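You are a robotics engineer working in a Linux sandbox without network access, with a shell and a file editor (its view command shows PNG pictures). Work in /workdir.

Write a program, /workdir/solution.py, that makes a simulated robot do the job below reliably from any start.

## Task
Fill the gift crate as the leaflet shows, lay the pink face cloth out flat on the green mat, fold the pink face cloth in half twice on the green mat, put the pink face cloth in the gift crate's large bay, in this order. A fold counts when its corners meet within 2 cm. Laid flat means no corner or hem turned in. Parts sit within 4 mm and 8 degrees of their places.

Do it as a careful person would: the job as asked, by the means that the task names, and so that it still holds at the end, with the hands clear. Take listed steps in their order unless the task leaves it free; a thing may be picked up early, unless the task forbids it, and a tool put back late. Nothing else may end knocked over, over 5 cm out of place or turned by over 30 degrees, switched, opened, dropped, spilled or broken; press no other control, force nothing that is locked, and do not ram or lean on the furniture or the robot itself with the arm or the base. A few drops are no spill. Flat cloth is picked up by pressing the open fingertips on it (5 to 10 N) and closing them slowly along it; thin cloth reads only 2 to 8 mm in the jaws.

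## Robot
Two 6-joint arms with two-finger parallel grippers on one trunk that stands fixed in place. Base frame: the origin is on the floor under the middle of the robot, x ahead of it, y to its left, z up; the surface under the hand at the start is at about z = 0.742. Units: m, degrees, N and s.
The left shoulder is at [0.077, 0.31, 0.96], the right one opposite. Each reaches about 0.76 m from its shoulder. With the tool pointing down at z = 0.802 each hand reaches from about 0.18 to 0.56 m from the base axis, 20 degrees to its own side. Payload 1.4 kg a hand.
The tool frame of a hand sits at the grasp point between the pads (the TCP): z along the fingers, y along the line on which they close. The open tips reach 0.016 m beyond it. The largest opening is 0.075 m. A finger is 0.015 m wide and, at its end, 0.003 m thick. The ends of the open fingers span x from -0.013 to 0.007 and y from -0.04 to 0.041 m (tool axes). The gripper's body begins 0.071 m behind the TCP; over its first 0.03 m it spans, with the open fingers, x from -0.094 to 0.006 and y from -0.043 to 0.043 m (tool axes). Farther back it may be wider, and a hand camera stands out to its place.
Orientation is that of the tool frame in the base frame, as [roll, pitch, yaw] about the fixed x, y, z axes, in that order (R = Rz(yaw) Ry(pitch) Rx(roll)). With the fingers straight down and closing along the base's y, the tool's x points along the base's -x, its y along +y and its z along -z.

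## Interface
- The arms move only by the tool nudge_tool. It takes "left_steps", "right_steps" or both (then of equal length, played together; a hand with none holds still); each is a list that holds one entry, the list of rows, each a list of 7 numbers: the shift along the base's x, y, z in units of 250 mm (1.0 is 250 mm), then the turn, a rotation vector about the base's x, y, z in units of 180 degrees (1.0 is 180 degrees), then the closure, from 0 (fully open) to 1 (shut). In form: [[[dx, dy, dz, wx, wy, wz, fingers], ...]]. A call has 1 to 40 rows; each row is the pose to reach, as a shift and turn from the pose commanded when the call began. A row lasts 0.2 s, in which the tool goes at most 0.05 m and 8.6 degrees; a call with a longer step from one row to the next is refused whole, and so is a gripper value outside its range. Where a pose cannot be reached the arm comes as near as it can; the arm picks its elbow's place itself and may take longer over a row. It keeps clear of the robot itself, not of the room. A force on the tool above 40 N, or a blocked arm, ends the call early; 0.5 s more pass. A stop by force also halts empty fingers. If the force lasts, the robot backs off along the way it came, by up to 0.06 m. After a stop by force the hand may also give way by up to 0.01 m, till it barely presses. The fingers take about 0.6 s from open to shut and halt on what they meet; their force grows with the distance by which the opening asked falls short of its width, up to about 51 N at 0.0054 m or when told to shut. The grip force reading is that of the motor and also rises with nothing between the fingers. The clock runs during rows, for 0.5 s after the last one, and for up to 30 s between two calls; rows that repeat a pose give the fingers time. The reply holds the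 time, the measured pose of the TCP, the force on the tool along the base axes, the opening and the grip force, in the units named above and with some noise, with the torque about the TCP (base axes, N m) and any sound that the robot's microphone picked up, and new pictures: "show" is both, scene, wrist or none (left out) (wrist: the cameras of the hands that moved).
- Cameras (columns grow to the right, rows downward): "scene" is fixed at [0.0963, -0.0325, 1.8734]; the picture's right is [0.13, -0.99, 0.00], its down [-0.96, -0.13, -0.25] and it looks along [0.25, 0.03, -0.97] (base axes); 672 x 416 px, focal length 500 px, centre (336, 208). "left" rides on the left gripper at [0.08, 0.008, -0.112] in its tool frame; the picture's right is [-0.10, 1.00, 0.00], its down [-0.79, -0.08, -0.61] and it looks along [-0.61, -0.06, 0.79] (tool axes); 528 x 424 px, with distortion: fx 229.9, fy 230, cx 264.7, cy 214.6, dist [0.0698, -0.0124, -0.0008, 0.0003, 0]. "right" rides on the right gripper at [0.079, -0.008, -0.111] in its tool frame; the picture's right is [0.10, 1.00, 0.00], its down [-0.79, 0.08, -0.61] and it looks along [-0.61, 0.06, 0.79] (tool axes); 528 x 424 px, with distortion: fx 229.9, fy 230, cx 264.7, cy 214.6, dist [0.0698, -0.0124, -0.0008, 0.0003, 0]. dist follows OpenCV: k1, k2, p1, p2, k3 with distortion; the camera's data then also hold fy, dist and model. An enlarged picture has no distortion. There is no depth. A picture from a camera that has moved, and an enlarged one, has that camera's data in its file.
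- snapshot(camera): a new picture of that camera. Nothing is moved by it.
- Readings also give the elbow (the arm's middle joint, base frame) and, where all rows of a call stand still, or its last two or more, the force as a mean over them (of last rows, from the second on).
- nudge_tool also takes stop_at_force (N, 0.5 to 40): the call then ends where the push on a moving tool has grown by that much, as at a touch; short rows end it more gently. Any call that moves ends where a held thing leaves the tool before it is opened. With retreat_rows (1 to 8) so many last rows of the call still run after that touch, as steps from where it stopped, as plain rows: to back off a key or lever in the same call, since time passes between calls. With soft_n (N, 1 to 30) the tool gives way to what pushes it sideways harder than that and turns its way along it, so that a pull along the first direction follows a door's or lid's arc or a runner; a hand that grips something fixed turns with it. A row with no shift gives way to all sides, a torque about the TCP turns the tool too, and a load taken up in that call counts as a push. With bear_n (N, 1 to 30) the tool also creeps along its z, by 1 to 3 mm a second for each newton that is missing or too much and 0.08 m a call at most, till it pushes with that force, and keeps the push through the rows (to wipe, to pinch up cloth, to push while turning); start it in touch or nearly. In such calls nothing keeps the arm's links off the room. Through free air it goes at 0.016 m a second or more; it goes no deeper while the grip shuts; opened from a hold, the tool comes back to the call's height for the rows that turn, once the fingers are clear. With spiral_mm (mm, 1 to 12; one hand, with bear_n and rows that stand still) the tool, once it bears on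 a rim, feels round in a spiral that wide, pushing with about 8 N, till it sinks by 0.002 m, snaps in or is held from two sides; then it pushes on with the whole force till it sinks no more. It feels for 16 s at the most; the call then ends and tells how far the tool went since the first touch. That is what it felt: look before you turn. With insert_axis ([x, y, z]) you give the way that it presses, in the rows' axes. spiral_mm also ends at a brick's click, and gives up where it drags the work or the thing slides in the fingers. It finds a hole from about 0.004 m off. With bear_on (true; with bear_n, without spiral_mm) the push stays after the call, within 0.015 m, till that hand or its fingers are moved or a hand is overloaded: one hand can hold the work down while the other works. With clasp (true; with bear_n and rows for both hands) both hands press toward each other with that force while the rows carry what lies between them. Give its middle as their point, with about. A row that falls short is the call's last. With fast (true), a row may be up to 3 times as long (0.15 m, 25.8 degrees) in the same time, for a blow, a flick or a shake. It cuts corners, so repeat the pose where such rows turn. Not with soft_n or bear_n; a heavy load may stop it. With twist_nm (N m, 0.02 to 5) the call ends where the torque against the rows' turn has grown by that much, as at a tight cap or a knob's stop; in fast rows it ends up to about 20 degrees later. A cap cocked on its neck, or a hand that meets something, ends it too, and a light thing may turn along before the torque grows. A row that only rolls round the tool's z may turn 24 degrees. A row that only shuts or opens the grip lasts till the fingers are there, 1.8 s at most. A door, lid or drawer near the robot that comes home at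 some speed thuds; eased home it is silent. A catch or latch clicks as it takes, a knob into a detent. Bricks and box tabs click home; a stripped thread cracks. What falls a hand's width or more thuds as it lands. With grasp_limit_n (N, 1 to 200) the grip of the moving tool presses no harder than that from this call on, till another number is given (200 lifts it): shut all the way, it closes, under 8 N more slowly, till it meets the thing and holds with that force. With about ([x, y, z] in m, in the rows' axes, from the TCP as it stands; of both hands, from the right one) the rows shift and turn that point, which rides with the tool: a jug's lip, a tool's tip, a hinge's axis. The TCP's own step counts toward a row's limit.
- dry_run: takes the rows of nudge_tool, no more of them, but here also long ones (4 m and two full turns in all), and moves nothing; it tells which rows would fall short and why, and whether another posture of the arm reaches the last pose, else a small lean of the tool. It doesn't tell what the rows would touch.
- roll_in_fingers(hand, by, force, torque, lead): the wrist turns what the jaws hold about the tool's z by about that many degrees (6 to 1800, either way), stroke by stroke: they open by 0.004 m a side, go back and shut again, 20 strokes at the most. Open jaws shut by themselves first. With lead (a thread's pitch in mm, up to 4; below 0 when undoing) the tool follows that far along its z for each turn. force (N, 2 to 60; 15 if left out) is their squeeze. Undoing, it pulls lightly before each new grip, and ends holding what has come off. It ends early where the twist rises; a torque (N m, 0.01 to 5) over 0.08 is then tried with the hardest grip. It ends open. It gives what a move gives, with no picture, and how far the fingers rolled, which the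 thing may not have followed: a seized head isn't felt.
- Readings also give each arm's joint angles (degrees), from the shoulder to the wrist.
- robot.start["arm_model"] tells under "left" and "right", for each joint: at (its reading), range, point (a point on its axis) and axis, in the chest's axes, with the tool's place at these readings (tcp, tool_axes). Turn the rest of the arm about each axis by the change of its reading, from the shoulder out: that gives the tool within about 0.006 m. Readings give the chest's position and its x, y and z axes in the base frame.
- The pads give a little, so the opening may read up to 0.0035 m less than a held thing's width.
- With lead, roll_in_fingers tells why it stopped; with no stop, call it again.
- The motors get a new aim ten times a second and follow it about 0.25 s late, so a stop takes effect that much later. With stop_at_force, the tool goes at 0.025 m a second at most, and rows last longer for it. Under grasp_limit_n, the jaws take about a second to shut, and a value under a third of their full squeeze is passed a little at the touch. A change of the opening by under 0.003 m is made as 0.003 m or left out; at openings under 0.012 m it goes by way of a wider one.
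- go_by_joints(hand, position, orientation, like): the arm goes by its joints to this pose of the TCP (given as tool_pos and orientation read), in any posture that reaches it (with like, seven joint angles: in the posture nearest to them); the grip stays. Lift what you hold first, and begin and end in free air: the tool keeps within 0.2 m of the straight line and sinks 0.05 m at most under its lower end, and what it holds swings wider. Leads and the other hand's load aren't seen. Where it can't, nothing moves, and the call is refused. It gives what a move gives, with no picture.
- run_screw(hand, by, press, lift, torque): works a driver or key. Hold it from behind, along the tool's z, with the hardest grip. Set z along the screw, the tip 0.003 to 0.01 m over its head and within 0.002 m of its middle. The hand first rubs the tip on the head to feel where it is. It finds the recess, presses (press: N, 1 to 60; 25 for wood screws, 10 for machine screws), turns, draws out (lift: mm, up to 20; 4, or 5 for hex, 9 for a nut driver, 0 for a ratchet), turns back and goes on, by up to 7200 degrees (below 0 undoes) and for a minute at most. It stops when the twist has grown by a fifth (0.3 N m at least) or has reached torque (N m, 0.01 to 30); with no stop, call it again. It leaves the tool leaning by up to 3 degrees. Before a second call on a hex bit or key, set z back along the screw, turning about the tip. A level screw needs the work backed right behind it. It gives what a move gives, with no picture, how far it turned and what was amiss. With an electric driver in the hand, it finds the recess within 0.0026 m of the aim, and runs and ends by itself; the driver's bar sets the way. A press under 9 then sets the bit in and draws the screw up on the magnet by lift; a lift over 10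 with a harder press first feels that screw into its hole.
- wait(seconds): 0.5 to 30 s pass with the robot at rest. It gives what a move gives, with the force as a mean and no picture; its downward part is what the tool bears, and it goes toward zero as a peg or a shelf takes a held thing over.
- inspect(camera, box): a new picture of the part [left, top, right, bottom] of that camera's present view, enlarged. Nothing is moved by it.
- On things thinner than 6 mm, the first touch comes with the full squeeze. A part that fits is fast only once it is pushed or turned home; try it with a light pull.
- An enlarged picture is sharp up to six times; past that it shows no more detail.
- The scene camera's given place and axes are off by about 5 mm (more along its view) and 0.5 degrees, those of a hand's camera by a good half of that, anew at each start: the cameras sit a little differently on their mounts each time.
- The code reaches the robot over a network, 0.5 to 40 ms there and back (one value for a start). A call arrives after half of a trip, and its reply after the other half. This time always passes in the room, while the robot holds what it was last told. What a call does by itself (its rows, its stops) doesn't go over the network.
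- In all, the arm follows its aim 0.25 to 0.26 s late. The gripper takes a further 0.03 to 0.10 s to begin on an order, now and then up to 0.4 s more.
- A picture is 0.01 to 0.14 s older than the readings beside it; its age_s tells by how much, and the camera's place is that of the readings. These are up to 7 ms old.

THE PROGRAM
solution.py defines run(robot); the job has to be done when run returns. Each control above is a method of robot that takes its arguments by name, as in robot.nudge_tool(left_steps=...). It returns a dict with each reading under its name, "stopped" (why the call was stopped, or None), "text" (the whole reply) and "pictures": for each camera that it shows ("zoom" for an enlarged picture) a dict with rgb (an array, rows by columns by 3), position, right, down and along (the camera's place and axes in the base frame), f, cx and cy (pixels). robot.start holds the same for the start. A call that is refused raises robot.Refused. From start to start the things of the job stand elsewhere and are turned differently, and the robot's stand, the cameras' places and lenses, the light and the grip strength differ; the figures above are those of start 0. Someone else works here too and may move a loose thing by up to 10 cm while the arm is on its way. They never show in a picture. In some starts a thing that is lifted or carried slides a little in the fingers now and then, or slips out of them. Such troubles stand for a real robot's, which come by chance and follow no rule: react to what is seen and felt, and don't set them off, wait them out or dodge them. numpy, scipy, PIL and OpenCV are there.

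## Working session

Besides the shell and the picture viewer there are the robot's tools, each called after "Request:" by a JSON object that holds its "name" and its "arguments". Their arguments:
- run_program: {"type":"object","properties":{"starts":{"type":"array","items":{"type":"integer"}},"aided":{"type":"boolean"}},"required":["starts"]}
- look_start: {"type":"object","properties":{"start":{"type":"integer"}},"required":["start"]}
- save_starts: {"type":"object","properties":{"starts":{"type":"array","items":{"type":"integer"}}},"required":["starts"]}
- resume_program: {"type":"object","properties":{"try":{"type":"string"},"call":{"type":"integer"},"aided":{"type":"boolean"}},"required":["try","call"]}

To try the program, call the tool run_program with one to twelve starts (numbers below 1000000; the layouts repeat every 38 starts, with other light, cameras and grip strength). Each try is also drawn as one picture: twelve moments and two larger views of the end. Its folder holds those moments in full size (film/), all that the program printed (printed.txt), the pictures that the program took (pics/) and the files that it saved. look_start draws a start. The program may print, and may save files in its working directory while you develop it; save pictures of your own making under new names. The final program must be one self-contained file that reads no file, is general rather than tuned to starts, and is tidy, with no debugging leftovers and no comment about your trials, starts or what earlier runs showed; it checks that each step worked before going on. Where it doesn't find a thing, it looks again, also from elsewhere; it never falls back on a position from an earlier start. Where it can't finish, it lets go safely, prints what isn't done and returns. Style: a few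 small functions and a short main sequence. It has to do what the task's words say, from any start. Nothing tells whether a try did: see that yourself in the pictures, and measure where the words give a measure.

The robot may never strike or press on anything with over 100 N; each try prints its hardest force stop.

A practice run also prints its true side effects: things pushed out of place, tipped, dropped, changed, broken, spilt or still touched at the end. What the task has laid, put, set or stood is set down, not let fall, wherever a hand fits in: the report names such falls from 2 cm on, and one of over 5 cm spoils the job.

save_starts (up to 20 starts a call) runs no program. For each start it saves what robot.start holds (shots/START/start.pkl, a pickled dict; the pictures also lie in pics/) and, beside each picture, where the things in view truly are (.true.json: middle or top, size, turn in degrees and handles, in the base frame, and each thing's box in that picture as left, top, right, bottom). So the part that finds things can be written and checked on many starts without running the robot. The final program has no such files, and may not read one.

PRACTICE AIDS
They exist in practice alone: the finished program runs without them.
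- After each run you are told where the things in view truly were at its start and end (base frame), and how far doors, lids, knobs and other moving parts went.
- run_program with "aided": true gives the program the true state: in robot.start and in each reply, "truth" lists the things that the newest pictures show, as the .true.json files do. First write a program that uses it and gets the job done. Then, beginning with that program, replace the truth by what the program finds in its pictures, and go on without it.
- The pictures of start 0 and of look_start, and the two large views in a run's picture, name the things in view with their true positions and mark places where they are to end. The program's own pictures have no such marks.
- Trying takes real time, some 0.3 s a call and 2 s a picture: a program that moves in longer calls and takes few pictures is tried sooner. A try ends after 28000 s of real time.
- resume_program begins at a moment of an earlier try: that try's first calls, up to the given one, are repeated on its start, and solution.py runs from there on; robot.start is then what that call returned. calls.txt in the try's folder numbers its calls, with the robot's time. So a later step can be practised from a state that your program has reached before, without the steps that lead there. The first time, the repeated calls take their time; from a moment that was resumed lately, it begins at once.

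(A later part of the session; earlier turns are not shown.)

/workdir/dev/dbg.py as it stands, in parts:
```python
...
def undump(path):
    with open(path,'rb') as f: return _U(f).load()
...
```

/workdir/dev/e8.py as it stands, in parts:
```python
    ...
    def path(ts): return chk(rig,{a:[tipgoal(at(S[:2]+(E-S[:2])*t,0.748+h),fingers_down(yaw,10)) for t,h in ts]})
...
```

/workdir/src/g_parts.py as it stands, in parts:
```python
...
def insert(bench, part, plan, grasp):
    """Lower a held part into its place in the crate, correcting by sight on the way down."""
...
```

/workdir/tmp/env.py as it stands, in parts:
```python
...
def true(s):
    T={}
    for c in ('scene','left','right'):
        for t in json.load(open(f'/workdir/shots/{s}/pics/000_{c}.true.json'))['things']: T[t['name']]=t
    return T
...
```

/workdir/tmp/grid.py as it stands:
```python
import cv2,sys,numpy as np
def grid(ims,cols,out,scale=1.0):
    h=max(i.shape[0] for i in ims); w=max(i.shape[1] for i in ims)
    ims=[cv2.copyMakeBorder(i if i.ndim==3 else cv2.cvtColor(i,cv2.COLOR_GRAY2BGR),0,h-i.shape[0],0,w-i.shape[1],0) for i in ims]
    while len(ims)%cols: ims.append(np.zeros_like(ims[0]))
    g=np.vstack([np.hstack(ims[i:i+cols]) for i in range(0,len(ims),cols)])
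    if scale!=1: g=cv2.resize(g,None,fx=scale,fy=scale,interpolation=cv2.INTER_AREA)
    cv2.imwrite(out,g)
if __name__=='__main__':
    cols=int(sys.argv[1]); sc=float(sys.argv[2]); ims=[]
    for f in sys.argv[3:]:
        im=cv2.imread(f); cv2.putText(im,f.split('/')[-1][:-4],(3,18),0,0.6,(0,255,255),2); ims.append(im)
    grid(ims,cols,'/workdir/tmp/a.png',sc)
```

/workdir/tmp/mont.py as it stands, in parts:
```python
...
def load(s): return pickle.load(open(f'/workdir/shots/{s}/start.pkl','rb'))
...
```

```bash
cd /workdir && cat src/g_parts.py
```

```text
# ---------------------------------------------------------------- filling the crate

PAD = np.array([-0.002, 0.0, 0.008])  # the middle of the finger pads, in tool axes
ROOMY = 0.018


@dataclass
class Grasp:
    """A tool's pose in a part's frame, and the opening with which it comes and goes."""
    offset: np.ndarray
    turn: np.ndarray
    opening: float

    def on(self, position, axes):
        return position + axes @ self.offset, axes @ self.turn


@dataclass
class Plan:
    """How a hand takes a part, where it stands it, and how much room (m) that leaves."""
    score: float
    arm: Arm
    grasp: Grasp
    held: Grasp
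    position: np.ndarray
    axes: np.ndarray


def grasps(part, leans):
    """Ways to take a standing part, cheapest first: the cost, the grasp as the fingers close, and as they then hold it."""
    found = []
    for lean, spare in itertools.product(leans, (0.024, 0.013)):
        opening = min(part.size[0] + spare, OPEN)
        if part.is_round:
            ways = itertools.product(np.arange(0, 360, 15 if lean < 45 else 7.5), [0], [0], [0] if lean < 45 else [0, -0.006])
        elif len(leans) > 1 and opening == OPEN:
            ways = itertools.product((90, -90), (0, -12, 12, -22, 22), (0, -12, 12), (0, -0.02, 0.02))
        else:
            ways = itertools.product((90, -90), [0], [0], [0])
        for yaw, askew, roll, along in ways:
            turn = fingers_down(yaw, lean)
            held = Grasp(at(along * heading(yaw), part.grip) - turn @ PAD, turn, opening)
            twist = spin(askew) @ rot(np.radians(roll) * at(heading(yaw), 0))
            pad = held.offset + turn @ PAD
            closing = Grasp(pad - twist @ turn @ PAD, twist @ turn, opening)
            cost = (1e-4 * abs(lean) + 2e-4 * abs(askew) + 5e-4 * abs(roll) + 0.2 * (0.024 - spare)
                    + abs(along) * (0.7 if part.is_round else 0.1))
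            found.append((cost, closing, held))
    return sorted(found, key=lambda way: way[0])


def ease(bench, arm, part, grasp, position, axes):
    """The room (m) that a hand has for this grasp of a part at this pose, less a toll for nearing the joints' limits."""
    tool, turn = grasp.on(position, axes)
    if arm.slack(tool, turn) < -8:
        return -1.0
    read = bench.rig.reading(arm, tool, turn)
    slack = min(arm.slack(*read), arm.slack(read[0] + 0.04 * UP, read[1]))
    points, radii = hand_points(tool, turn, grasp.opening)
    room = min((bench.room(points + np.multiply.outer([0, 0.02, 0.045], UP)[:, None], part) - radii).min(),
               2 * ((points[:, 2] - radii).min() - TABLE_Z) + 0.006, 0.7 * off_stand(*read, grasp.opening) + 0.002, ROOMY)
    return room - 0.0007 * max(9 - slack, 0) - 0.004 * max(-slack, 0) - 1e-5 * abs(arm.inverse(*read)[6])


def best_plan(bench, arm, part, leans, position, yaws):
    """The easiest way for a hand to take a part and stand it at a position, turned to one of these yaws."""
    best, known = Plan(-1.0, arm, None, None, position, None), {}
    for cost, closing, held in grasps(part, leans):
        if ROOMY - cost <= best.score:
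            break
        taking = ease(bench, arm, part, closing, part.position, level(part.axes))
        for axes in map(spin, yaws if taking - cost > best.score else []):
            key = np.rint(1000 * np.r_[(axes @ held.turn).ravel(), axes @ held.offset, held.opening]).astype(int).tobytes()
            if key not in known:
                known[key] = ease(bench, arm, part, held, position, axes)
            score = min(taking, known[key]) - cost + 0.2 * (max(taking, known[key]) - ROOMY)
            if score > best.score:
                best = Plan(score, arm, closing, held, position, axes)
    return best


def crate_plan(bench, part):
    """How the right hand puts a part in its place."""
    yaws = bearing(bench.crate.axes[:, 0]) + np.arange(0, 360, 15 if part.is_round else 180)
    return best_plan(bench, bench.rig.right, part, [0], bench.crate.place(part.place), yaws)


def relay_places(bench, part):
    """Level, free places that both hands reach, the roomiest first."""
    rig = bench.rig
    points = grid(np.array([0.4, 0.0]), 0.3, 0.015).reshape(-1, 2)
    beyond = (abs((points - rig.mat) @ spin(rig.mat_yaw)[:2, :2]) - MAT_SIZE / 2).max(-1)
    points = at(points, np.where(beyond < 0, MAT_Z, TABLE_Z))
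    right, left = (length(points[:, :2] - arm.base[:2]) for arm in (rig.right, rig.left))
    score = (np.minimum(bench.room(points + 0.004 * UP, part), max(part.size[:2]) / 2 + 0.03)
             - 0.15 * np.maximum(left - 0.45, 0) - np.maximum(right - 0.45, 0) - 0.5 * np.maximum(0.25 - points[:, 0], 0)
             - (abs(beyond) < max(part.size[:2]) / 2 + 0.004) - 0.001 * (left + right))
    places = []
    for i in np.argsort(-score)[:150]:
        if all(length(points[i] - place) > 0.04 for place in places):
            places.append(points[i])
    return places[:4]


def relay_plan(bench, part):
    """How the left hand brings a part to where the right hand can take it."""
    plans = []
    for place in relay_places(bench, part):
        yaws = bearing(part.axes[:, 0]) + np.arange(0, 360, 15)
        if not part.is_round:
            grasp = [held for _, _, held in grasps(part, [0])]
            eases = np.array([max(ease(bench, bench.rig.right, part, one, place, spin(yaw)) for one in grasp) for yaw in yaws])
            yaws = yaws[eases > eases.max() - 0.003]
        plans.append(best_plan(bench, bench.rig.left, part, (-10, 0, 10, 20, 30, 38, 45, 50, 54, 58), place, yaws))
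        if plans[-1].score > 0.008:
            break
    return max(plans, key=lambda plan: plan.score)


def lower(rig, arm, depth, force=5):
    """Go straight down till the hand meets something. Returns how much of the depth is left."""
    end = arm.position - depth * UP
    for limit in (force, 2 * force):
        start = arm.position[2]
        stopped = rig.shift(arm, end - arm.position, stop_at_force=limit)
        if not stopped or arm.position[2] - end[2] < 0.004 or start - arm.position[2] < 0.001:
            break
    return arm.position[2] - end[2]


def holds(arm, part):
    return abs(arm.gap - part.size[0] + 0.002) < 0.006


def let_go(rig, arm, opening, rise):
    rig.fingers(arm, opening, rows=3)
    rig.shift(arm, rise * UP)


def take(bench, part, plan):
    """Pick a part up. Returns how it sits in the hand, or None if it was missed or has been moved."""
    rig, arm, grasp = bench.rig, plan.arm, plan.grasp
    expected, axes, rise = part.position, level(part.axes), part.size[2] - part.grip + 0.04
    rig.park(rig.other(arm))
    rig.travel(arm, *grasp.on(expected + rise * UP, axes), grasp.opening)
    view = rig.look(arm.name)
    there = bench.refit(view, part)
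    note(rig, f'hover {there} {mm(part.position - expected)}', view, part)
    if not there or length(part.position - expected) > 0.015:
        part.position = None
        spot(part, [bench.apart_from(view, part)], expected, 0.13)
        return None
    axes = axes if part.is_round else level(part.axes)
    tool, turn = grasp.on(part.position, axes)
    rig.settle({arm: Goal(tool + (rise - 0.025) * UP, turn)}, 0.002)
    rig.go(arm, tool, turn, stop_at_force=8)
    short = rig.pose(arm)[0][2] - tool[2]
    if short > 0.004:
        short = lower(rig, arm, short, 8)
    note(rig, 'down %s' % mm(rig.pose(arm)[0] - tool), None, None)
    if short < 0.007:
        rig.fingers(arm, 0, rows=4)
    if not holds(arm, part) or arm.opening > 0:
        let_go(rig, arm, grasp.opening, rise)
        return None
    now, now_turn = rig.pose(arm)
    offset = plan.held.offset + plan.held.turn @ ((now - tool) @ turn * [1, 0, 1])
    return Grasp(offset, plan.held.turn, grasp.opening)


def look_at_held(bench, arm, part, grasp):
    """See how a part sits in the hand now. Returns the view and the grasp as it is."""
    view = bench.rig.look(arm.name)
    if not holds(arm, part):
        raise Trouble(f"the {part.name} slipped out of the fingers")
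    tool, turn = bench.rig.pose(arm)
    part.axes = turn @ grasp.turn.T
    part.position = tool - part.axes @ grasp.offset
    spread = np.array(HELD) * [1, 1, 1, 1, 1, 0.01 if part.is_round else 1]
    ok = bench.refit(view, part, spread) or bench.refit(view, part, 3 * spread)
    new = Grasp(part.axes.T @ (tool - part.position), part.axes.T @ turn, grasp.opening)
    note(bench.rig, f'held {ok} {mm(new.offset - grasp.offset)} {np.degrees(rotvec(new.turn @ grasp.turn.T)).round(1)}', view, part)
    return view, new


def carry(bench, arm, part, grasp, position, axes):
    """Take a held part over everything on the table to this pose."""
    tool, turn = grasp.on(position, axes)
    hang = position[2] - lowest(tool, turn)
    bench.rig.travel(arm, tool, turn, floor=SAFE_Z - min(hang, 0), speed=0.18)


def stand(bench, part, plan, grasp):
    """Set a held part down on the table."""
    rig, arm = bench.rig, plan.arm
    axes = level(plan.axes @ plan.held.turn @ grasp.turn.T)
    carry(bench, arm, part, grasp, plan.position + 0.03 * UP, axes)
    _, grasp = look_at_held(bench, arm, part, grasp)
    rig.settle({arm: Goal(*grasp.on(plan.position + 0.01 * UP, axes))}, 0.002)
    left = lower(rig, arm, 0.015)
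    tool, turn = rig.pose(arm)
    part.axes = level(turn @ grasp.turn.T)
    part.position = at(tool - part.axes @ grasp.offset, plan.position[2])
    note(rig, f'stood left {left:.4f}', None, part)
    let_go(rig, arm, grasp.opening, part.size[2] - part.grip + 0.03)


def aim(bench, arm, part, grasp, half_turns):
    """Look at a held part over its place. Returns the grasp, the axes the part should have and its way to its place."""
    view, grasp = look_at_held(bench, arm, part, grasp)
    if not (bench.refit_crate(view) or bench.refit_crate(view, 0.02)):
        raise Trouble("the crate is not where it was")
    axes = bench.crate.axes @ spin(half_turns)
    way = bench.crate.place(part.place) - part.position
    note(bench.rig, f' aim {mm(way)} {np.degrees(rotvec(axes @ part.axes.T)).round(1)} crate {bench.fit.met.sum()} {bench.fit.share:.2f} z {bench.crate.position[2]:.4f}', None, None)
    return grasp, axes, way


def insert(bench, part, plan, grasp):
    """Lower a held part into its place in the crate, correcting by sight on the way down."""
    rig, arm = bench.rig, plan.arm
    yaw = bearing((plan.axes @ plan.held.turn @ grasp.turn.T)[:, 0]) - bearing(bench.crate.axes[:, 0])
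    yaw = yaw if part.is_round else 180 * round(yaw / 180)
    depth = max(INSERT_Z - part.place[2], 0)
    carry(bench, arm, part, grasp, bench.crate.place(part.place) + (depth + 0.035) * UP, bench.crate.axes @ spin(yaw))
    heights = [0.018, 0.009, 0.005, 0.004, 0.003]
    for attempt in range(4):
        for height in heights:
            grasp, axes, way = aim(bench, arm, part, grasp, yaw)
            if -way[2] < depth + 0.007 and length(way[:2]) < (0.0007 if depth else 0.0015):
                break
            rig.settle({arm: Goal(*grasp.on(part.position + way + (depth + height) * UP, axes))}, 0.0006)
        else:
            grasp, axes, way = aim(bench, arm, part, grasp, yaw)
        rig.through({arm: [(arm.position + way - 0.003 * UP, arm.turn, 0)]}, stop_at_force=5)
        grasp, axes, way = aim(bench, arm, part, grasp, yaw)
        if -way[2] > 0.003:
            way[2] = 0.003 - lower(rig, arm, 0.003 - way[2], 6)
        note(rig, f' in? {way[2]:.4f} f {arm.force}', None, None)
        if -way[2] < 0.0045:
            break
        rig.shift(arm, 0.008 * UP)
        heights = [0.005, 0.004, 0.003]
    let_go(rig, arm, min(grasp.opening, part.size[0] + 0.01), part.size[2] - part.grip + 0.03)


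def is_seated(bench, arm, part):
    """Whether the hand's camera shows a part in its place."""
    view = bench.rig.look(arm.name)
    bench.refit_crate(view)
    there = bench.refit(view, part, (0.003, 0.003, 0.003, 3, 3, 0.01 if part.is_round else 3))
    miss = part.position - bench.crate.place(part.place)
    turn = np.degrees(rotvec(bench.crate.axes.T @ part.axes))
    tilt = np.degrees(np.arccos(min(part.axes[:, 2] @ bench.crate.axes[:, 2], 1)))
    askew = 0 if part.is_round else abs(wrap(bearing(part.axes[:, 0]) - bearing(bench.crate.axes[:, 0]), 180))
    note(bench.rig, f'seated? {there} {mm(miss)} tilt {tilt:.1f} askew {askew:.1f}', view, part)
    return there and length(miss[:2]) < 0.003 and miss[2] < 0.005 and max(tilt, askew) < 6


def make_room_at_crate(bench):
    """Where the crate stands too close to the robot for the hand to fit in between, ease it a little farther off."""
    rig, arm, moved = bench.rig, bench.rig.right, 0.0
    for _ in range(3):
        turn = bench.crate.axes @ fingers_down(-90)
        lack = 0.006 - off_stand(*rig.reading(arm, bench.crate.place(at(POCKET, 0.78)), turn), 0.068)
        if lack < 0.002 or moved > 0.033:
            return
        before, ahead = bench.crate.position, bench.crate.axes[:, 0]
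        start = bench.crate.place(np.array([0.112, 0, 0.757 + TIP]))
        rig.park(rig.left)
        rig.travel(arm, start + 0.03 * UP, bench.crate.axes @ fingers_down(0), 0.05)
        if not bench.refit_crate(rig.look(arm.name), 0.01):
            return
        push = min(lack + 0.004, 0.038 - moved)
        start = bench.crate.place(np.array([0.112, 0, 0.757 + TIP]))
        rig.go(arm, start, stop_at_force=10)
        rig.go(arm, start + (0.016 + push) * ahead, stop_at_force=15)
        rig.move({arm: [Goal(start + push * ahead), Goal(start + push * ahead + 0.06 * UP - 0.05 * ahead)]}, 0.1)
        bench.crate.position = before + push * ahead
        ok = bench.refit_crate(rig.look(arm.name), 0.01)
        moved += (bench.crate.position - before) @ ahead
        note(rig, f'crate lack {lack:.4f} moved {moved:.4f} {ok}', None, None)


def put_in_crate(bench, part):
    """One step on a part's way: to where the right hand reaches it, or from there into its place."""
    plan = crate_plan(bench, part)
    direct = plan.score > 0.004 or (plan.score > -0.01 and bench.rig.right.distance(part.position) < 0.47)
    if not direct:
        plan = relay_plan(bench, part)
    note(bench.rig, f'PLAN {part.name} {plan.arm.name} {plan.score:.4f} at {mm(plan.position)} ' + (plan.grasp and f'yaw {bearing(-(part.axes @ plan.grasp.turn)[:, 0]):.0f}->{bearing(-(plan.axes @ plan.grasp.turn)[:, 0]):.0f} lean {np.degrees(np.arccos(-plan.grasp.turn[2, 2])):.0f} gap {plan.grasp.opening}' or ''), None, None)
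    if plan.grasp is None:
        raise Trouble(f"the {part.name} is out of reach")
    grasp = take(bench, part, plan)
    if grasp and direct:
        insert(bench, part, plan, grasp)
        if is_seated(bench, plan.arm, part):
            bench.seated.append(part)
    elif grasp:
        stand(bench, part, plan, grasp)


def fill_crate(bench):
    bench.survey(bench.parts)
    make_room_at_crate(bench)
    for part in bench.parts:
        for attempt in range(6):
            if part.position is None:
                bench.survey([other for other in bench.parts if other not in bench.seated], attempt)
            elif part not in bench.seated:
                put_in_crate(bench, part)
        if part not in bench.seated:
            raise Trouble(f"the {part.name} is not in its place")
```

```bash
cd /workdir && cat dev/dbg.py dev/p1.py mk.sh tmp/env.py tmp/show.sh; ls runs/022_start5 | head -80 | tr '\n' ' '; ls runs/022_start13 | tr '\n' ' '
```

```text
# ---- DEV helpers
import pickle, os
np.set_printoptions(precision=4, suppress=True, linewidth=200)
def log(*a):
    with open('log.txt','a') as f: print(*a, file=f)
def mm(v): return (np.asarray(v)*1000).round(1).tolist()
def truth(r,name):
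    for t in r.get('truth',[]):
        if t['name']==name: return t
class Spy:
    def __init__(s,robot): s.r=robot; s.start=robot.start; s.Refused=robot.Refused; s.n=0; s.last=robot.start; s.T={}; s.note(robot.start); s.clock=0
    def odd(s,k,r):
        t=[l for l in r.get('text','').split('\n') if any(w in l for w in ('short','reach','clear','limit','sound','thud','left the'))]
        if t: log('  TEXT',s.n,k,' | '.join(t)[:400])
    def note(s,r):
        for t in r.get('truth',[]): s.T[t['name']]=t
    def __getattr__(s,k):
        def f(**kw):
            s.n+=1; r=getattr(s.r,k)(**kw); s.last=r; s.note(r); s.odd(k,r); s.clock=r.get('clock',s.clock); return r
        return f
class _P(pickle.Pickler):
    def persistent_id(s,o):
        if isinstance(o,type) and globals().get(o.__name__) is o and o.__module__==Rig.__module__: return o.__name__
        if isinstance(o,Spy): return 'None'
class _U(pickle.Unpickler):
    def persistent_load(s,k): return globals().get(k)
def dump(o,path):
    with open(path,'wb') as f: _P(f).dump(o)
def undump(path):
    with open(path,'rb') as f: return _U(f).load()
def save_state(rig,name,*extra):
    dump((rig,extra),f'{name}.pkl'); log('STATE',name,'call',rig.robot.n)
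def shot(rig,tag,top=0.85):
    P=np.concatenate([at(rig.mat_corners(),z) for z in (MAT_Z,top)])
    v=rig.picture('scene',rig.box('scene',P)); rig.nshot=getattr(rig,'nshot',0)+1
    cv2.imwrite(f's{rig.nshot:02d}_{tag}.png',v.rgb[:,:,::-1].astype(np.uint8)); t=rig.robot.T.get('pink face cloth')
    if t: log(tag,t['lies_open'],t['top_z'],(np.array(t['own_corners'])*1000).astype(int).tolist(),{k:v for k,v in t.items() if k not in ('name','lies_open','top_z','own_corners','box','middle','size','kind')} if rig.__dict__.pop('full',0) else '')
    return t
def brief(rig,tag,arms=None):
    log(tag,(rig.robot.last.get('stopped') or '')[:70],*[f"{a.name[0]} {mm(rig.pose(a)[0]+TIP*rig.pose(a)[1][:,2])} f{a.force.round(1)} gap{a.gap*1000:.1f}" for a in arms or rig.arms])
def note(rig,text,view=None,part=None):
    r=rig.robot; out=f'{r.n:3d} {r.clock:5.0f} {text}'
    t=part and isinstance(r,Spy) and r.T.get(part.name)
    if t and part.position is not None and view is not None:
        off=rig.mat-np.array(r.T['green mat']['top'][:2]); out+=f" err {mm(part.position+part.axes[:,2]*part.size[2]/2-np.array(t['centre'])-np.r_[off,0])} tilt {t['tilt']}"
    if part is not None and hasattr(part,'fit'): out+=f' fit {part.fit.seen.mean():.1f}/{part.fit.share:.2f}'
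    log(out)
    if view is not None and getattr(rig,'last_saved',None)!=id(view):
        rig.last_saved=id(view); im=np.ascontiguousarray(view.rgb[:,:,::-1]).astype(np.uint8)
        if part is not None and part.position is not None:
            for p in view.project(silhouette(view,part.pieces)[::2,0]):
                if abs(p).max()<5000: cv2.circle(im,tuple(np.rint(p*16).astype(int)),10,(0,255,0),-1,cv2.LINE_AA,4)
        cv2.imwrite(f'v{r.n:03d}_{text.split()[0].strip("?")}.jpg',im)
def run(robot):
    rig=Rig(Spy(robot)); find_mat(rig); rig.look('scene'); bench=Bench(rig)
    try: fill_crate(bench)
    except Trouble as t: print('TROUBLE',t)
    rig.park(rig.right); bench.maps=[]; save_state(rig,'filled',bench)
#!/bin/bash
cd /workdir; cat src/*.py > solution.py; for f in "$@"; do cat dev/$f.py >> solution.py; done; python3 -m py_compile solution.py
import glob,json,sys,pickle
sys.path.insert(0,'/workdir/tmp')
for f in sorted(glob.glob('/workdir/src/*.py')): exec(compile(open(f).read(),f,'exec'))
exec(open('/workdir/dev/dbg.py').read())
from grid import grid as montage
def true(s):
    T={}
    for c in ('scene','left','right'):
        for t in json.load(open(f'/workdir/shots/{s}/pics/000_{c}.true.json'))['things']: T[t['name']]=t
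    return T
def bgr(v): return np.ascontiguousarray(v.rgb[:,:,::-1]).clip(0,255).astype(np.uint8)
def dots(im,P,col=(0,255,0),r=1):
    for p in np.reshape(P,(-1,2)):
        if abs(p).max()<5000: cv2.circle(im,tuple(np.rint(p*16).astype(int)),int(r*16),col,-1,cv2.LINE_AA,4)
    return im
def survey(s):
    rig,V=undump(f'/workdir/runs/019_start{s}/survey.pkl'); m=at(rig.mat,MAT_Z)
    for c,v,j in V: v.rgb=v.rgb.astype(np.float32); v.position=m+(v.position-m)*1.0102
    T=true(s); off=rig.mat-(np.array(T["gift crate's large bay"]['top'][:2])+[-0.019,0.325])
    return rig,V,T,off
#!/bin/bash
# usage: show.sh cols scale glob
d=$(ls -d /workdir/runs/*|tail -1); c=$1; s=$2; shift; shift; cd $d; python3 /workdir/tmp/grid.py $c $s $(eval ls "$@")
calls.txt filled.pkl film film.png log.txt pics printed.txt solution.py v034_hover.jpg v040_held.jpg v051_hover.jpg v058_held.jpg v063_held.jpg v068_held.jpg v073_held.jpg v078_held.jpg v083_held.jpg v086_held.jpg v090_held.jpg v095_held.jpg v098_held.jpg v102_held.jpg v107_held.jpg v112_held.jpg v117_held.jpg v120_held.jpg v125_held.jpg v130_held.jpg v135_held.jpg v140_held.jpg v143_held.jpg v149_seated.jpg v152_hover.jpg v158_held.jpg v163_held.jpg v168_held.jpg v173_held.jpg v178_held.jpg v183_held.jpg v186_held.jpg v190_held.jpg v195_held.jpg v200_held.jpg v205_held.jpg v208_held.jpg v212_held.jpg v216_held.jpg v221_held.jpg v226_held.jpg v229_held.jpg v234_held.jpg v239_held.jpg v244_held.jpg v249_held.jpg v252_held.jpg v258_seated.jpg v261_hover.jpg v269_held.jpg v274_held.jpg v279_held.jpg v284_held.jpg v289_held.jpg v292_held.jpg v295_held.jpg v300_seated.jpg v303_hover.jpg v311_held.jpg v316_held.jpg v321_held.jpg v326_held.jpg v329_held.jpg v334_held.jpg v339_held.jpg v344_held.jpg v349_held.jpg v352_held.jpg v356_held.jpg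 v360_held.jpg v365_held.jpg v370_held.jpg calls.txt filled.pkl film film.png log.txt pics printed.txt solution.py v049_hover.jpg v057_hover.jpg v065_hover.jpg v073_hover.jpg v081_hover.jpg v089_hover.jpg 
```

```bash
cd /workdir && cut -c1-190 runs/022_start13/log.txt | head -40; cd runs/022_start5; python3 /workdir/tmp/grid.py 3 1 v051_hover.jpg v058_held.jpg v073_held.jpg v143_held.jpg v149_seated.jpg v152_hover.jpg; cat /workdir/tmp/grid.py
```

```text
 45    66 crate lack 0.0139 moved 0.0190 True
 45    66 PLAN soap dish left -0.0034 at [250.0, -45.0, 742.0] yaw -53->-98 lean 10 gap 0.075
  TEXT 47 nudge_tool left hand out of reach, approached as far as the arm can: row 16 (row 16: the arm would meet the robot's body; short by 0.021 m and 0.0 degrees)
 49    80 hover True [-0.6, 1.5, 3.7] err [6.7, 6.3, 3.6] tilt 1 fit 1.0/0.86
  TEXT 50 nudge_tool left hand out of reach, approached as far as the arm can: row 1 (row 1: the arm would meet the robot's body; short by 0.021 m and 0.0 degrees)
  TEXT 51 nudge_tool left hand out of reach, approached as far as the arm can: row 1 (row 1: the arm would meet the robot's body; short by 0.033 m and 0.0 degrees)
  TEXT 52 nudge_tool left hand out of reach, approached as far as the arm can: row 1 (row 1: the arm would meet the robot's body; short by 0.018 m and 0.0 degrees)
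 52    82 down [-4.6, -4.7, 102.1]
 54    85 PLAN soap dish left -0.0034 at [250.0, -45.0, 742.0] yaw -52->-97 lean 10 gap 0.075
  TEXT 55 nudge_tool left hand out of reach, approached as far as the arm can: row 2 (row 2: the arm would meet the robot's body; short by 0.018 m and 0.0 degrees)
 57    93 hover True [-0.0, 0.9, 0.9] err [6.7, 7.3, 4.5] tilt 1 fit 1.0/0.89
  TEXT 58 nudge_tool left hand out of reach, approached as far as the arm can: row 1 (row 1: the arm would meet the robot's body; short by 0.018 m and 0.0 degrees)
  TEXT 59 nudge_tool left hand out of reach, approached as far as the arm can: row 1 (row 1: the arm would meet the robot's body; short by 0.032 m and 0.0 degrees)
  TEXT 60 nudge_tool left hand out of reach, approached as far as the arm can: row 1 (row 1: the arm would meet the robot's body; short by 0.02 m and 0.0 degrees)
 60    96 down [-3.7, 0.6, 99.7]
 62    98 PLAN soap dish left -0.0034 at [250.0, -45.0, 742.0] yaw -52->-96 lean 10 gap 0.075
  TEXT 63 nudge_tool left hand out of reach, approached as far as the arm can: row 2 (row 2: the arm would meet the robot's body; short by 0.021 m and 0.0 degrees)
 65   107 hover True [-0.3, 0.1, 0.8] err [6.4, 7.4, 5.3] tilt 1 fit 1.0/0.86
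  TEXT 66 nudge_tool left hand out of reach, approached as far as the arm can: row 1 (row 1: the arm would meet the robot's body; short by 0.018 m and 0.0 degrees)
  TEXT 67 nudge_tool left hand out of reach, approached as far as the arm can: row 1 (row 1: the arm would meet the robot's body; short by 0.032 m and 0.0 degrees)
  TEXT 68 nudge_tool left hand out of reach, approached as far as the arm can: row 1 (row 1: the arm would meet the robot's body; short by 0.019 m and 0.0 degrees)
 68   109 down [-5.1, 3.6, 99.6]
 70   111 PLAN soap dish left -0.0034 at [250.0, -45.0, 742.0] yaw -52->-97 lean 10 gap 0.075
  TEXT 71 nudge_tool left hand out of reach, approached as far as the arm can: row 2 (row 2: the arm would meet the robot's body; short by 0.018 m and 0.0 degrees)
 73   120 hover True [-0.2, -0.3, 0.1] err [6.2, 7.1, 5.3] tilt 1 fit 1.0/0.85
  TEXT 74 nudge_tool left hand out of reach, approached as far as the arm can: row 1 (row 1: the arm would meet the robot's body; short by 0.02 m and 0.0 degrees)
  TEXT 75 nudge_tool left hand out of reach, approached as far as the arm can: row 1 (row 1: the arm would meet the robot's body; short by 0.033 m and 0.0 degrees)
  TEXT 76 nudge_tool left hand out of reach, approached as far as the arm can: row 1 (row 1: the arm would meet the robot's body; short by 0.019 m and 0.0 degrees)
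 76   122 down [-4.4, 3.0, 100.5]
 78   125 PLAN soap dish left -0.0034 at [250.0, -45.0, 742.0] yaw -52->-97 lean 10 gap 0.075
  TEXT 79 nudge_tool left hand out of reach, approached as far as the arm can: row 2 (row 2: the arm would meet the robot's body; short by 0.022 m and 0.0 degrees)
 81   133 hover True [-0.1, -0.6, 0.1] err [6.2, 6.5, 5.5] tilt 1 fit 1.0/0.85
  TEXT 82 nudge_tool left hand out of reach, approached as far as the arm can: row 1 (row 1: the arm would meet the robot's body; short by 0.019 m and 0.0 degrees)
  TEXT 83 nudge_tool left hand out of reach, approached as far as the arm can: row 1 (row 1: the arm would meet the robot's body; short by 0.033 m and 0.0 degrees)
  TEXT 84 nudge_tool left hand out of reach, approached as far as the arm can: row 1 (row 1: the arm would meet the robot's body; short by 0.016 m and 0.0 degrees)
 84   136 down [-6.2, 1.4, 101.2]
 86   138 PLAN soap dish left -0.0034 at [250.0, -45.0, 742.0] yaw -52->-97 lean 10 gap 0.075
  TEXT 87 nudge_tool left hand out of reach, approached as far as the arm can: row 2 (row 2: the arm would meet the robot's body; short by 0.017 m and 0.0 degrees)
 89   146 hover True [0.0, 0.4, 0.0] err [6.2, 7.0, 5.5] tilt 1 fit 1.0/0.84
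  TEXT 90 nudge_tool left hand out of reach, approached as far as the arm can: row 1 (row 1: the arm would meet the robot's body; short by 0.021 m and 0.0 degrees)
import cv2,sys,numpy as np
def grid(ims,cols,out,scale=1.0):
    h=max(i.shape[0] for i in ims); w=max(i.shape[1] for i in ims)
    ims=[cv2.copyMakeBorder(i if i.ndim==3 else cv2.cvtColor(i,cv2.COLOR_GRAY2BGR),0,h-i.shape[0],0,w-i.shape[1],0) for i in ims]
    while len(ims)%cols: ims.append(np.zeros_like(ims[0]))
    g=np.vstack([np.hstack(ims[i:i+cols]) for i in range(0,len(ims),cols)])
    if scale!=1: g=cv2.resize(g,None,fx=scale,fy=scale,interpolation=cv2.INTER_AREA)
    cv2.imwrite(out,g)
if __name__=='__main__':
    cols=int(sys.argv[1]); sc=float(sys.argv[2]); ims=[]
    for f in sys.argv[3:]:
        im=cv2.imread(f); cv2.putText(im,f.split('/')[-1][:-4],(3,18),0,0.6,(0,255,255),2); ims.append(im)
    grid(ims,cols,'/workdir/tmp/a.png',sc)
```

View /workdir/tmp/a.png

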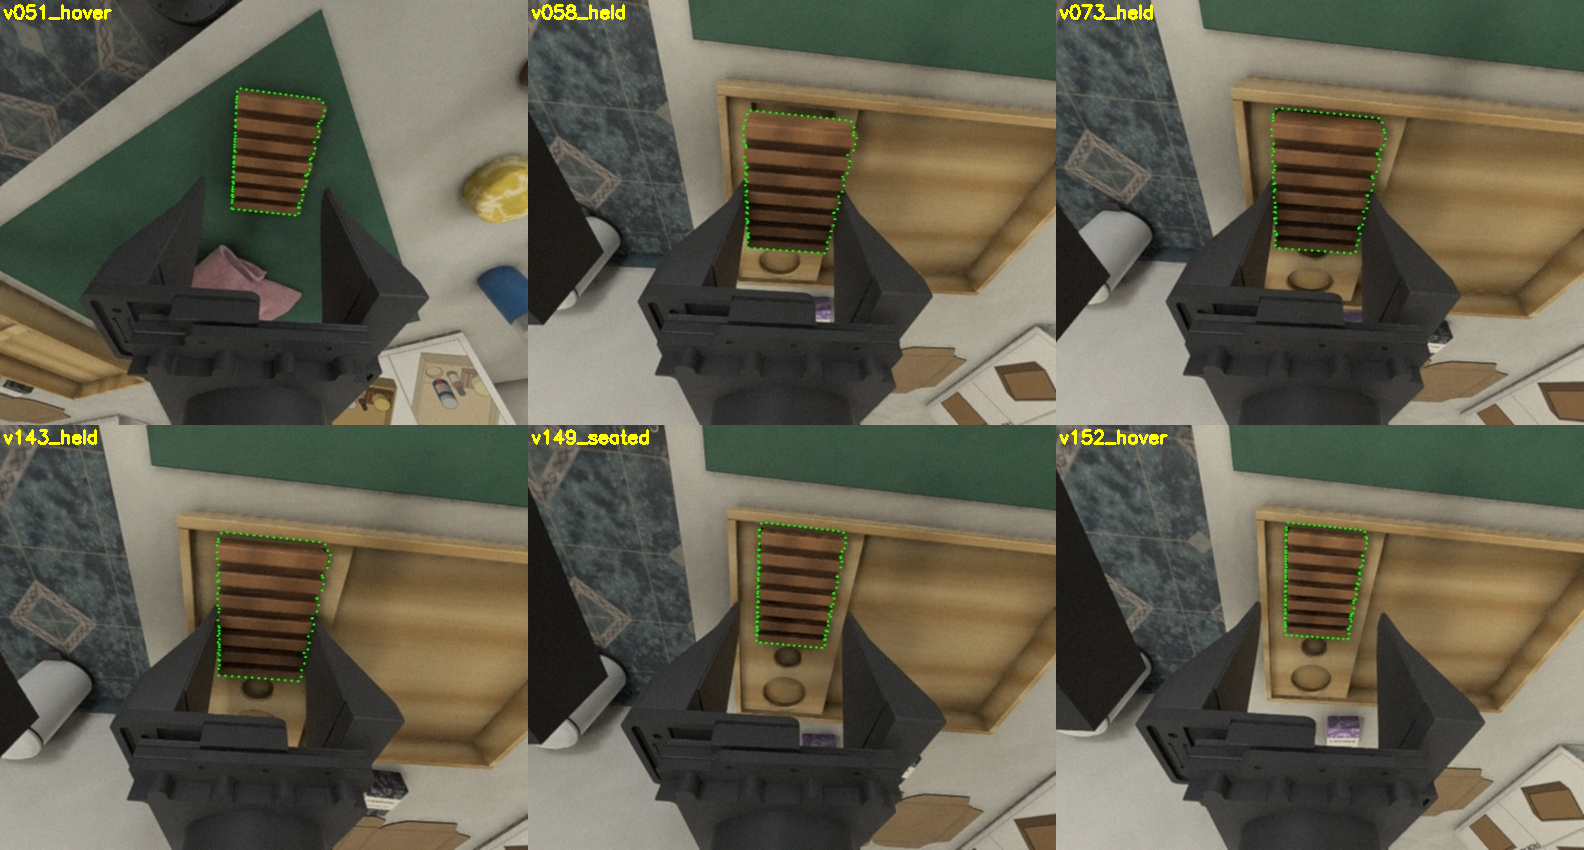

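```bash
cd /workdir && python3 - <<'E'
import sys; sys.path.insert(0,'tmp')
from env import *
for s in (10,13,29,35,23,27):
    T=true(s); print(s,{k:(np.round(v.get('centre',v.get('top')),3).tolist(), v.get('turn')) for k,v in T.items() if k in('soap dish','round soap','bath oil vial','salt jar','green mat')})
print(T['soap dish']); print(T['round soap']);print(T['salt jar']);print(T['bath oil vial'])
E
sed -n 47,53p runs/022_start13/calls.txt | cut -c1-200; ls runs/022_start13/pics | tail -5; cd runs/022_start13; python3 /workdir/tmp/grid.py 2 1 v049_hover.jpg film/$(ls film | sed -n 8p)
```

```text
10 {'soap dish': ([0.291, 0.248, 0.751], None), 'round soap': ([0.449, 0.213, 0.752], None), 'bath oil vial': ([0.478, 0.363, 0.776], None), 'salt jar': ([0.572, 0.238, 0.773], None), 'green mat': ([0.333, -0.025, 0.742], None)}
13 {'soap dish': ([0.196, 0.313, 0.753], None), 'round soap': ([0.33, 0.342, 0.752], None), 'bath oil vial': ([0.426, 0.308, 0.776], None), 'salt jar': ([0.512, 0.381, 0.773], None), 'green mat': ([0.333, 0.075, 0.742], None)}
29 {'soap dish': ([0.243, 0.233, 0.751], None), 'round soap': ([0.515, 0.211, 0.752], None), 'bath oil vial': ([0.584, 0.266, 0.776], None), 'salt jar': ([0.364, 0.246, 0.773], None), 'green mat': ([0.333, -0.025, 0.742], None)}
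35 {'soap dish': ([0.218, 0.165, 0.753], None), 'round soap': ([0.328, 0.178, 0.752], None), 'bath oil vial': ([0.238, 0.246, 0.776], None), 'salt jar': ([0.619, 0.105, 0.773], None), 'green mat': ([0.333, -0.075, 0.742], None)}
23 {'soap dish': ([0.228, 0.139, 0.751], None), 'round soap': ([0.514, 0.202, 0.752], None), 'bath oil vial': ([0.424, 0.142, 0.776], None), 'salt jar': ([0.566, 0.107, 0.773], None), 'green mat': ([0.333, -0.125, 0.742], None)}
27 {'soap dish': ([0.494, 0.304, 0.751], None), 'round soap': ([0.356, 0.231, 0.752], None), 'bath oil vial': ([0.426, 0.264, 0.776], None), 'salt jar': ([0.225, 0.239, 0.773], None), 'green mat': ([0.333, -0.025, 0.742], None)}
{'name': 'soap dish', 'centre': [0.494, 0.304, 0.751], 'size': [0.085, 0.056, 0.023], 'yaw': -80.0, 'tilt': 0, 'foot_top_z': [0.74, 0.763], 'box': [492, 209, 536, 241]}
{'name': 'round soap', 'centre': [0.356, 0.231, 0.752], 'size': [0.052, 0.052, 0.024], 'yaw': -76.0, 'tilt': 0, 'foot_top_z': [0.74, 0.764]}
{'name': 'salt jar', 'centre': [0.225, 0.239, 0.773], 'size': [0.042, 0.042, 0.066], 'yaw': -41.0, 'tilt': 0, 'foot_top_z': [0.74, 0.806]}
{'name': 'bath oil vial', 'centre': [0.426, 0.264, 0.776], 'size': [0.024, 0.024, 0.072], 'yaw': -132.0, 'tilt': 0, 'foot_top_z': [0.74, 0.812], 'box': [529, 182, 536, 195]}
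47 79.1 s nudge_tool
48 80.2 s wait
49 80.2 s inspect
50 81.0 s nudge_tool
51 81.7 s nudge_tool
52 82.5 s nudge_tool
53 83.8 s nudge_tool
090_zoom.png
099_zoom.json
099_zoom.png
108_zoom.json
108_zoom.png
```

View /workdir/tmp/a.png

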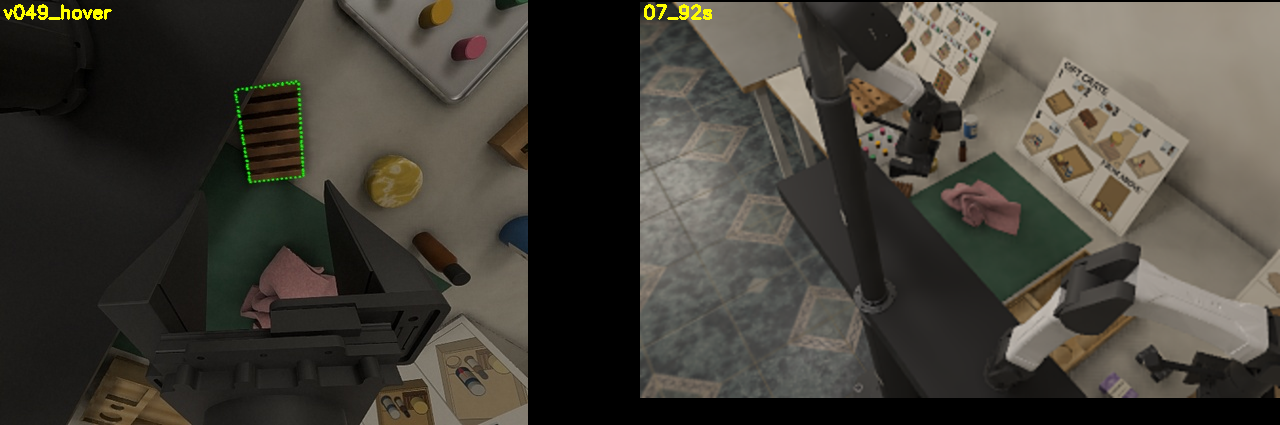

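```bash
cd /workdir && grep -l dry_run dev/*.py; cat dev/e13.py; ls runs | tr '\n' ' '; head -c 1500 runs/021*/log.txt; python3 - <<'E'
import sys; sys.path.insert(0,'tmp')
from env import *
for s in (13,29,35,23):
    T=true(s); print(s,T['soap dish'])
st=pickle.load(open('shots/13/start.pkl','rb')); print(st['arm_model']['left']); print(st['chest position'])
E
```

```text
dev/e1.py
dev/e13.py
def run(robot):
    rig=Rig(Spy(robot)); R=rig.right
    def dry(poses):
        rows=[[*((p-R.position)/0.25).tolist(),*(rotvec(t@R.turn.T)/np.pi).tolist(),float(1-o/OPEN)] for p,t,o in poses]
        return robot.dry_run(right_steps=[rows])
    import re
    def limit(y,T,z,o):
        xs=np.arange(0.30,0.149,-0.005)
        t=dry([(np.array([x,y,z]),T,o) for x in xs])['text']; m=re.search(r'\(row (\d+): (.*?); short by ([\d.]+)',t)
        return (round(xs[int(m[1])-1]+float(m[3]),3), m[2][-8:]) if m else t[:60]
    for o in (0.056,0.0):
        rig.fingers(R,o,4)
        log(o,[limit(-0.3,fingers_down(-90),z,o) for z in (0.76,0.78,0.8,0.82,0.84)])
        log(' roll',[limit(-0.3,rot([0,np.radians(a),0])@fingers_down(-90),0.78,o) for a in (5,10,15)])
        log(' yaw',[limit(-0.3,fingers_down(a),0.78,o) for a in (0,-20,-40,-60,-75,-105)])
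        log(' lean',[limit(-0.3,fingers_down(0,a),0.76,o) for a in (-10,0,10,20,30)])
    rig.fingers(R,OPEN)
    rig.robot.T={"gift crate's large bay":{'top':[0.352,-0.25]}}
    find_mat(rig); rig.look('scene'); rig.park(rig.left)
    side=at([rig.on_mat(x,y) for x in (-0.15,0.15) for y in (0.15,-0.2,-0.42)],MAT_Z); V=[]
    for _ in tour(rig,R,side,2): V.append(rig.look('right'))
    c=spot_crate(V,rig.on_mat(0,-0.3),0.4); log(c.position,bearing(c.axes[:,0]))
    T=fingers_down(0); p=c.place(np.array([0.115,0,0.757+TIP]))
    rig.travel(R,p,T,0.05); log(rig.pose(R)[0],R.force)
    for k in range(3):
        log(rig.shift(R,[0.016,0,0],stop_at_force=12),rig.pose(R)[0],R.force)
    rig.shift(R,[-0.01,0,0.0]);rig.shift(R,[-0.0,0,0.06])
    c=spot_crate([rig.look('right')],rig.on_mat(0,-0.3),0.4); log(c and (c.position,bearing(c.axes[:,0])))
    rig.park(R)
002_start1 004_start14 005_start0 006_start0 007_start15 007_start17 007_start9 008_start5 009_start5 010_start5 011_start5 012_start5 013_start5 014_start5 015_start5 016_start5 017_start5 018_start5 019_start11 019_start13 019_start27 019_start29 019_start33 019_start4 019_start6 019_start8 020_start13 021_start13 022_start13 022_start5 0.056 [(np.float64(0.218), "t's body"), (np.float64(0.218), "t's body"), (np.float64(0.218), "t's body"), (np.float64(0.21), "t's body"), (np.float64(0.203), "t's body")]
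 roll [(np.float64(0.213), "t's body"), (np.float64(0.208), "t's body"), (np.float64(0.202), "t's body")]
 yaw [(np.float64(0.202), "t's body"), (np.float64(0.196), "t's body"), (np.float64(0.202), "t's body"), (np.float64(0.213), "t's body"), (np.float64(0.217), "t's body"), (np.float64(0.239), "t's body")]
 lean [(np.float64(0.181), "t's body"), (np.float64(0.207), "t's body"), (np.float64(0.281), "t's body"), (np.float64(0.326), "t's body"), (np.float64(0.359), "t's body")]
0.0 [(np.float64(0.208), "t's body"), (np.float64(0.208), "t's body"), (np.float64(0.189), "t's body"), (np.float64(0.181), "t's body"), (np.float64(0.173), "t's body")]
 roll [(np.float64(0.201), "t's body"), (np.float64(0.194), "t's body"), (np.float64(0.185), "t's body")]
 yaw [(np.float64(0.203), "t's body"), (np.float64(0.197), "t's body"), (np.float64(0.192), "t's body"), (np.float64(0.202), "t's body"), (np.float64(0.206), "t's body"), (np.float64(0.224), "t's body")]
 lean [(np.float64(0.181), "t's body"), (np.float64(0.207), "t's body"), (np.float64(0.281), "t's body"), (np.float64(0.326), "t's body"), (np.float64(0.359), "t's body")]
[ 0.2834 -0.2461  0.7733] -1.3966319616608913
[ 0.3963 -0.252   0.7759] [ 0.3 -1.   1.2]
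None [ 0.4144 -0.2494  0.774 ] [-4.5 -0.8  1.9]
None [ 0.4254 -0.2496  0.7762] [-5.5 -0.5  2.7]
None [ 0.413 {'name': 'soap dish', 'centre': [0.196, 0.313, 0.753], 'size': [0.085, 0.056, 0.023], 'yaw': 130.0, 'tilt': 1, 'foot_top_z': [0.74, 0.765], 'box': [503, 64, 539, 126]}
29 {'name': 'soap dish', 'centre': [0.243, 0.233, 0.751], 'size': [0.085, 0.056, 0.023], 'yaw': 139.0, 'tilt': 0, 'foot_top_z': [0.74, 0.763]}
35 {'name': 'soap dish', 'centre': [0.218, 0.165, 0.753], 'size': [0.085, 0.056, 0.023], 'yaw': 101.0, 'tilt': 1, 'foot_top_z': [0.74, 0.765]}
23 {'name': 'soap dish', 'centre': [0.228, 0.139, 0.751], 'size': [0.085, 0.056, 0.023], 'yaw': -101.0, 'tilt': 0, 'foot_top_z': [0.74, 0.763], 'box': [512, 1, 542, 50]}
{'at': [-47.13, 2.68, 0.0, 93.22, 83.69, 90.45, -46.61], 'range': [[-148.0, 173.0], [-88.0, 118.0], [0.0, 0.0], [2.0, 175.0], [-88.0, 88.0], [2.0, 178.0], [-118.0, 118.0]], 'point': [[0.06, 0.3, -0.0409], [0.0736, 0.3146, 0.0], [0.0736, 0.3146, 0.0], [0.082, 0.3237, 0.2637], [0.252, 0.5068, 0.2982], [0.2793, 0.5362, 0.2245], [0.2523, 0.5076, 0.1889]], 'axis': [[0.0, 0.0, -1.0], [-0.7329, 0.6804, 0.0], [0.0, 0.0, 0.0], [-0.7329, 0.6804, 0.0], [-0.7329, 0.6804, 0.0], [0.6804, 0.7328, 0.0071], [0.001, -0.0106, 0.9999]], 'slides': [False, False, False, False, False, False, False], 'tcp': [0.2082, 0.5086, 0.0579], 'tool_axes': [[-1.0, -0.0091, 0.0009], [-0.0091, 0.9999, 0.0106], [-0.001, 0.0106, -0.9999]]}
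[-0.0001, -0.0, 0.9599]
```

```bash
cd /workdir && cat tmp/t4.py; python3 - <<'E'
import sys; sys.path.insert(0,'tmp')
from env import *
d=undump('runs/018_start5/views.pkl'); print(type(d),len(d))
try:
    for x in d: print(type(x), len(x) if hasattr(x,'__len__') else '')
except Exception as e: print(e)
E
ls runs/018_start5 | tr '\n' ' '; cat dev/e12.py | head -20; grep -n "" runs/022_start5/log.txt | sed -n 1,26p | cut -c1-150
```

```text
exec(open('/workdir/tmp/env.py').read())
off,mat,V=undump('runs/018_start5/views.pkl'); D=dict(V); ims=[]
def crop(v,p,Z=5):
    c=v.project(p.position+UP*p.size[2]/2); h=np.ptp(v.project(np.concatenate(p.pieces)),axis=0).max()*0.56; Z=240/h
    M=np.array([[Z,0,-(c[0]-h)*Z],[0,Z,-(c[1]-h)*Z]])
    im=cv2.warpAffine(bgr(v),M,(480,480),flags=cv2.INTER_CUBIC); im=(255*(im/255)**0.7).astype(np.uint8)
    dots(im,v.project(silhouette(v,p.pieces)[:,0])*Z+M[:,2],(0,255,0),1.2); 
    for r in p.pieces[1:]: dots(im,v.project(r[4:])*Z+M[:,2],(255,255,0),1.5)
    cv2.putText(im,f'{p.fit.share:.2f}',(3,18),0,0.6,(0,255,255),2); return im
L=[(D[k],5,off+[0,-0.0025]) for k in ('l0d','l1d')]
for s,i in ((8,2),(8,0),(13,2),(27,0),(4,2),(4,3)):
    rig,V=undump(f'runs/019_start{s}/survey.pkl'); T=true(s); L.append((V[i][1],s,rig.mat-(np.array(T["gift crate's large bay"]['top'][:2])+[-0.019,0.3275])))
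for v,s,off in L:
    v.rgb=v.rgb.astype(np.float32); p=leaflet_parts()[0]; t=true(s)[p.name]; p.position=at(np.array(t['centre'][:2])+off,0.741); p.axes=spin(t['yaw']+90)
    fit_part(v,p,(0.004,0.004,0.002,1,1,3)); ims.append(crop(v,p))
montage(ims,4,'tmp/a.png')
<class 'tuple'> 3
<class 'numpy.ndarray'> 2
<class 'numpy.ndarray'> 2
<class 'list'> 19
calls.txt film film.png log.txt pics printed.txt solution.py views.pkl zl0d.png zl0j.png zl0s.png zl0v.png zl1d.png zl1j.png zl1s.png zl1v.png zr0c.png zr0s.png zr1c.png zr1s.png zr2c.png zr2s.png def run(robot):
    rig=Rig(Spy(robot)); find_mat(rig); V=[]; L,R=rig.arms
    lane=at([rig.on_mat(x,y) for x in (-0.15,0.05,0.3) for y in (0.15,0.36)]+[rig.on_mat(x,0) for x in (-0.15,0.15)],MAT_Z)
    side=at([rig.on_mat(x,y) for x in (-0.17,0.15) for y in (0.15,-0.2,-0.42)],MAT_Z)
    rig.park(R)
    for _ in tour(rig,L,lane,4,apart=35): V.append(('left',rig.look('left'),L.joints.copy()))
    rig.park(L)
    for _ in tour(rig,R,side,3): V.append(('right',rig.look('right'),R.joints.copy()))
    rig.park(R)
    V.append(('scene',rig.look('scene',np.r_[lane,side]),None))
    for t in V: t[1].rgb=t[1].rgb.astype(np.uint8)
    dump((rig,V),'survey.pkl'); log('calls',rig.robot.n,rig.robot.clock)
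1: 30    42 PLAN soap dish left 0.0040 at [295.0, 60.0, 742.0] yaw -20->-35 lean 0 gap 0.075
2: 34    59 hover True [-1.8, -0.8, 3.3] err [-0.3, 0.6, 3.0] tilt 2 fit 1.0/0.90
3: 36    61 down [0.6, -1.0, -0.1]
4: 40    66 held True [-0.7, 0.2, 0.6] [-1.3 -1.2  0. ] err [-0.3, 1.0, 2.1] tilt 1 fit 0.6/0.83
5: 45    71 stood left 0.0085 fit 0.6/0.83
6: 47    74 PLAN soap dish right 0.0098 at [305.0, -356.3, 756.5] yaw -36->-90 lean 0 gap 0.075
7: 51    84 hover True [0.3, -0.0, 3.3] err [-0.2, -0.6, 2.8] tilt 0 fit 1.0/0.82
8: 54    86 down [0.1, -0.4, -0.8]
9: 58    94 held True [0.2, -1.6, -0.1] [-1.2  0.3 -0.1] err [-0.6, 1.2, 0.7] tilt 1 fit 0.6/0.81
10: 58    94  aim [-2.6, -6.0, -45.0] [-1.1  1.  -0. ] crate 119 0.83 z 0.7699
11: 63    97 held True [0.1, -0.2, -0.5] [-0.5 -0.2  0.1] err [-0.8, 1.1, 1.2] tilt 1 fit 0.6/0.81
12: 63    97  aim [-1.3, 2.4, -26.7] [ 0.1 -0.5 -1.1] crate 90 0.68 z 0.7703
13: 68   100 held True [0.0, -0.0, -0.9] [-0.6  0.1 -0.2] err [-1.0, 1.2, 1.3] tilt 2 fit 0.6/0.74
14: 68   100  aim [-2.2, -0.8, -17.6] [-0.4  0.9  0.5] crate 96 0.86 z 0.7700
15: 73   104 held True [-0.1, -1.8, -0.3] [ 1.5  0.1 -0. ] err [-0.7, 2.7, 1.9] tilt 2 fit 0.6/0.90
16: 73   104  aim [-0.4, -2.2, -13.2] [ 1.2 -0.2  0.1] crate 87 0.85 z 0.7701
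17: 78   107 held True [-0.0, 2.3, 0.3] [-1.6  0.   0.2] err [-0.9, 0.2, 1.9] tilt 1 fit 0.6/0.77
18: 78   107  aim [0.8, 2.7, -12.1] [-1.5 -0.1 -0.9] crate 87 0.71 z 0.7702
19: 83   110 held True [-0.5, -1.6, 0.1] [ 1.  -0.1 -0.8] err [-1.5, 2.1, 1.6] tilt 2 fit 0.6/0.88
20: 83   110  aim [-0.6, -2.0, -12.3] [1.2 0.2 0.3] crate 78 0.76 z 0.7696
21: 86   113 held True [0.1, -0.4, -0.4] [-0.4  0.1 -0.1] err [-0.4, 2.2, 2.3] tilt 1 fit 0.6/0.88
22: 86   113  aim [-0.5, -2.1, -6.1] [0.6 0.3 0.3] crate 74 0.75 z 0.7697
23: 87   114  in? -0.0055 f [ 1.1 -0.3  0.5]
24: 90   116 held True [0.1, 0.5, -0.2] [-0.5  0.2 -0. ] err [-1.0, 2.1, 2.5] tilt 1 fit 0.6/0.88
25: 90   116  aim [-0.8, -1.9, -11.7] [0.3 0.5 0.2] crate 80 0.77 z 0.7703
26: 95   119 held True [0.1, 1.1, 0.4] [-1.5  0.1  0.6] err [-1.0, 1.3, 2.0] tilt 0 fit 0.6/0.82
```

```bash
cd /workdir/runs/018_start5; python3 /workdir/tmp/grid.py 3 1 zl0d.png zl1d.png zr0c.png zr1c.png zr2c.png zl0j.png
```

```text
(no output)
```

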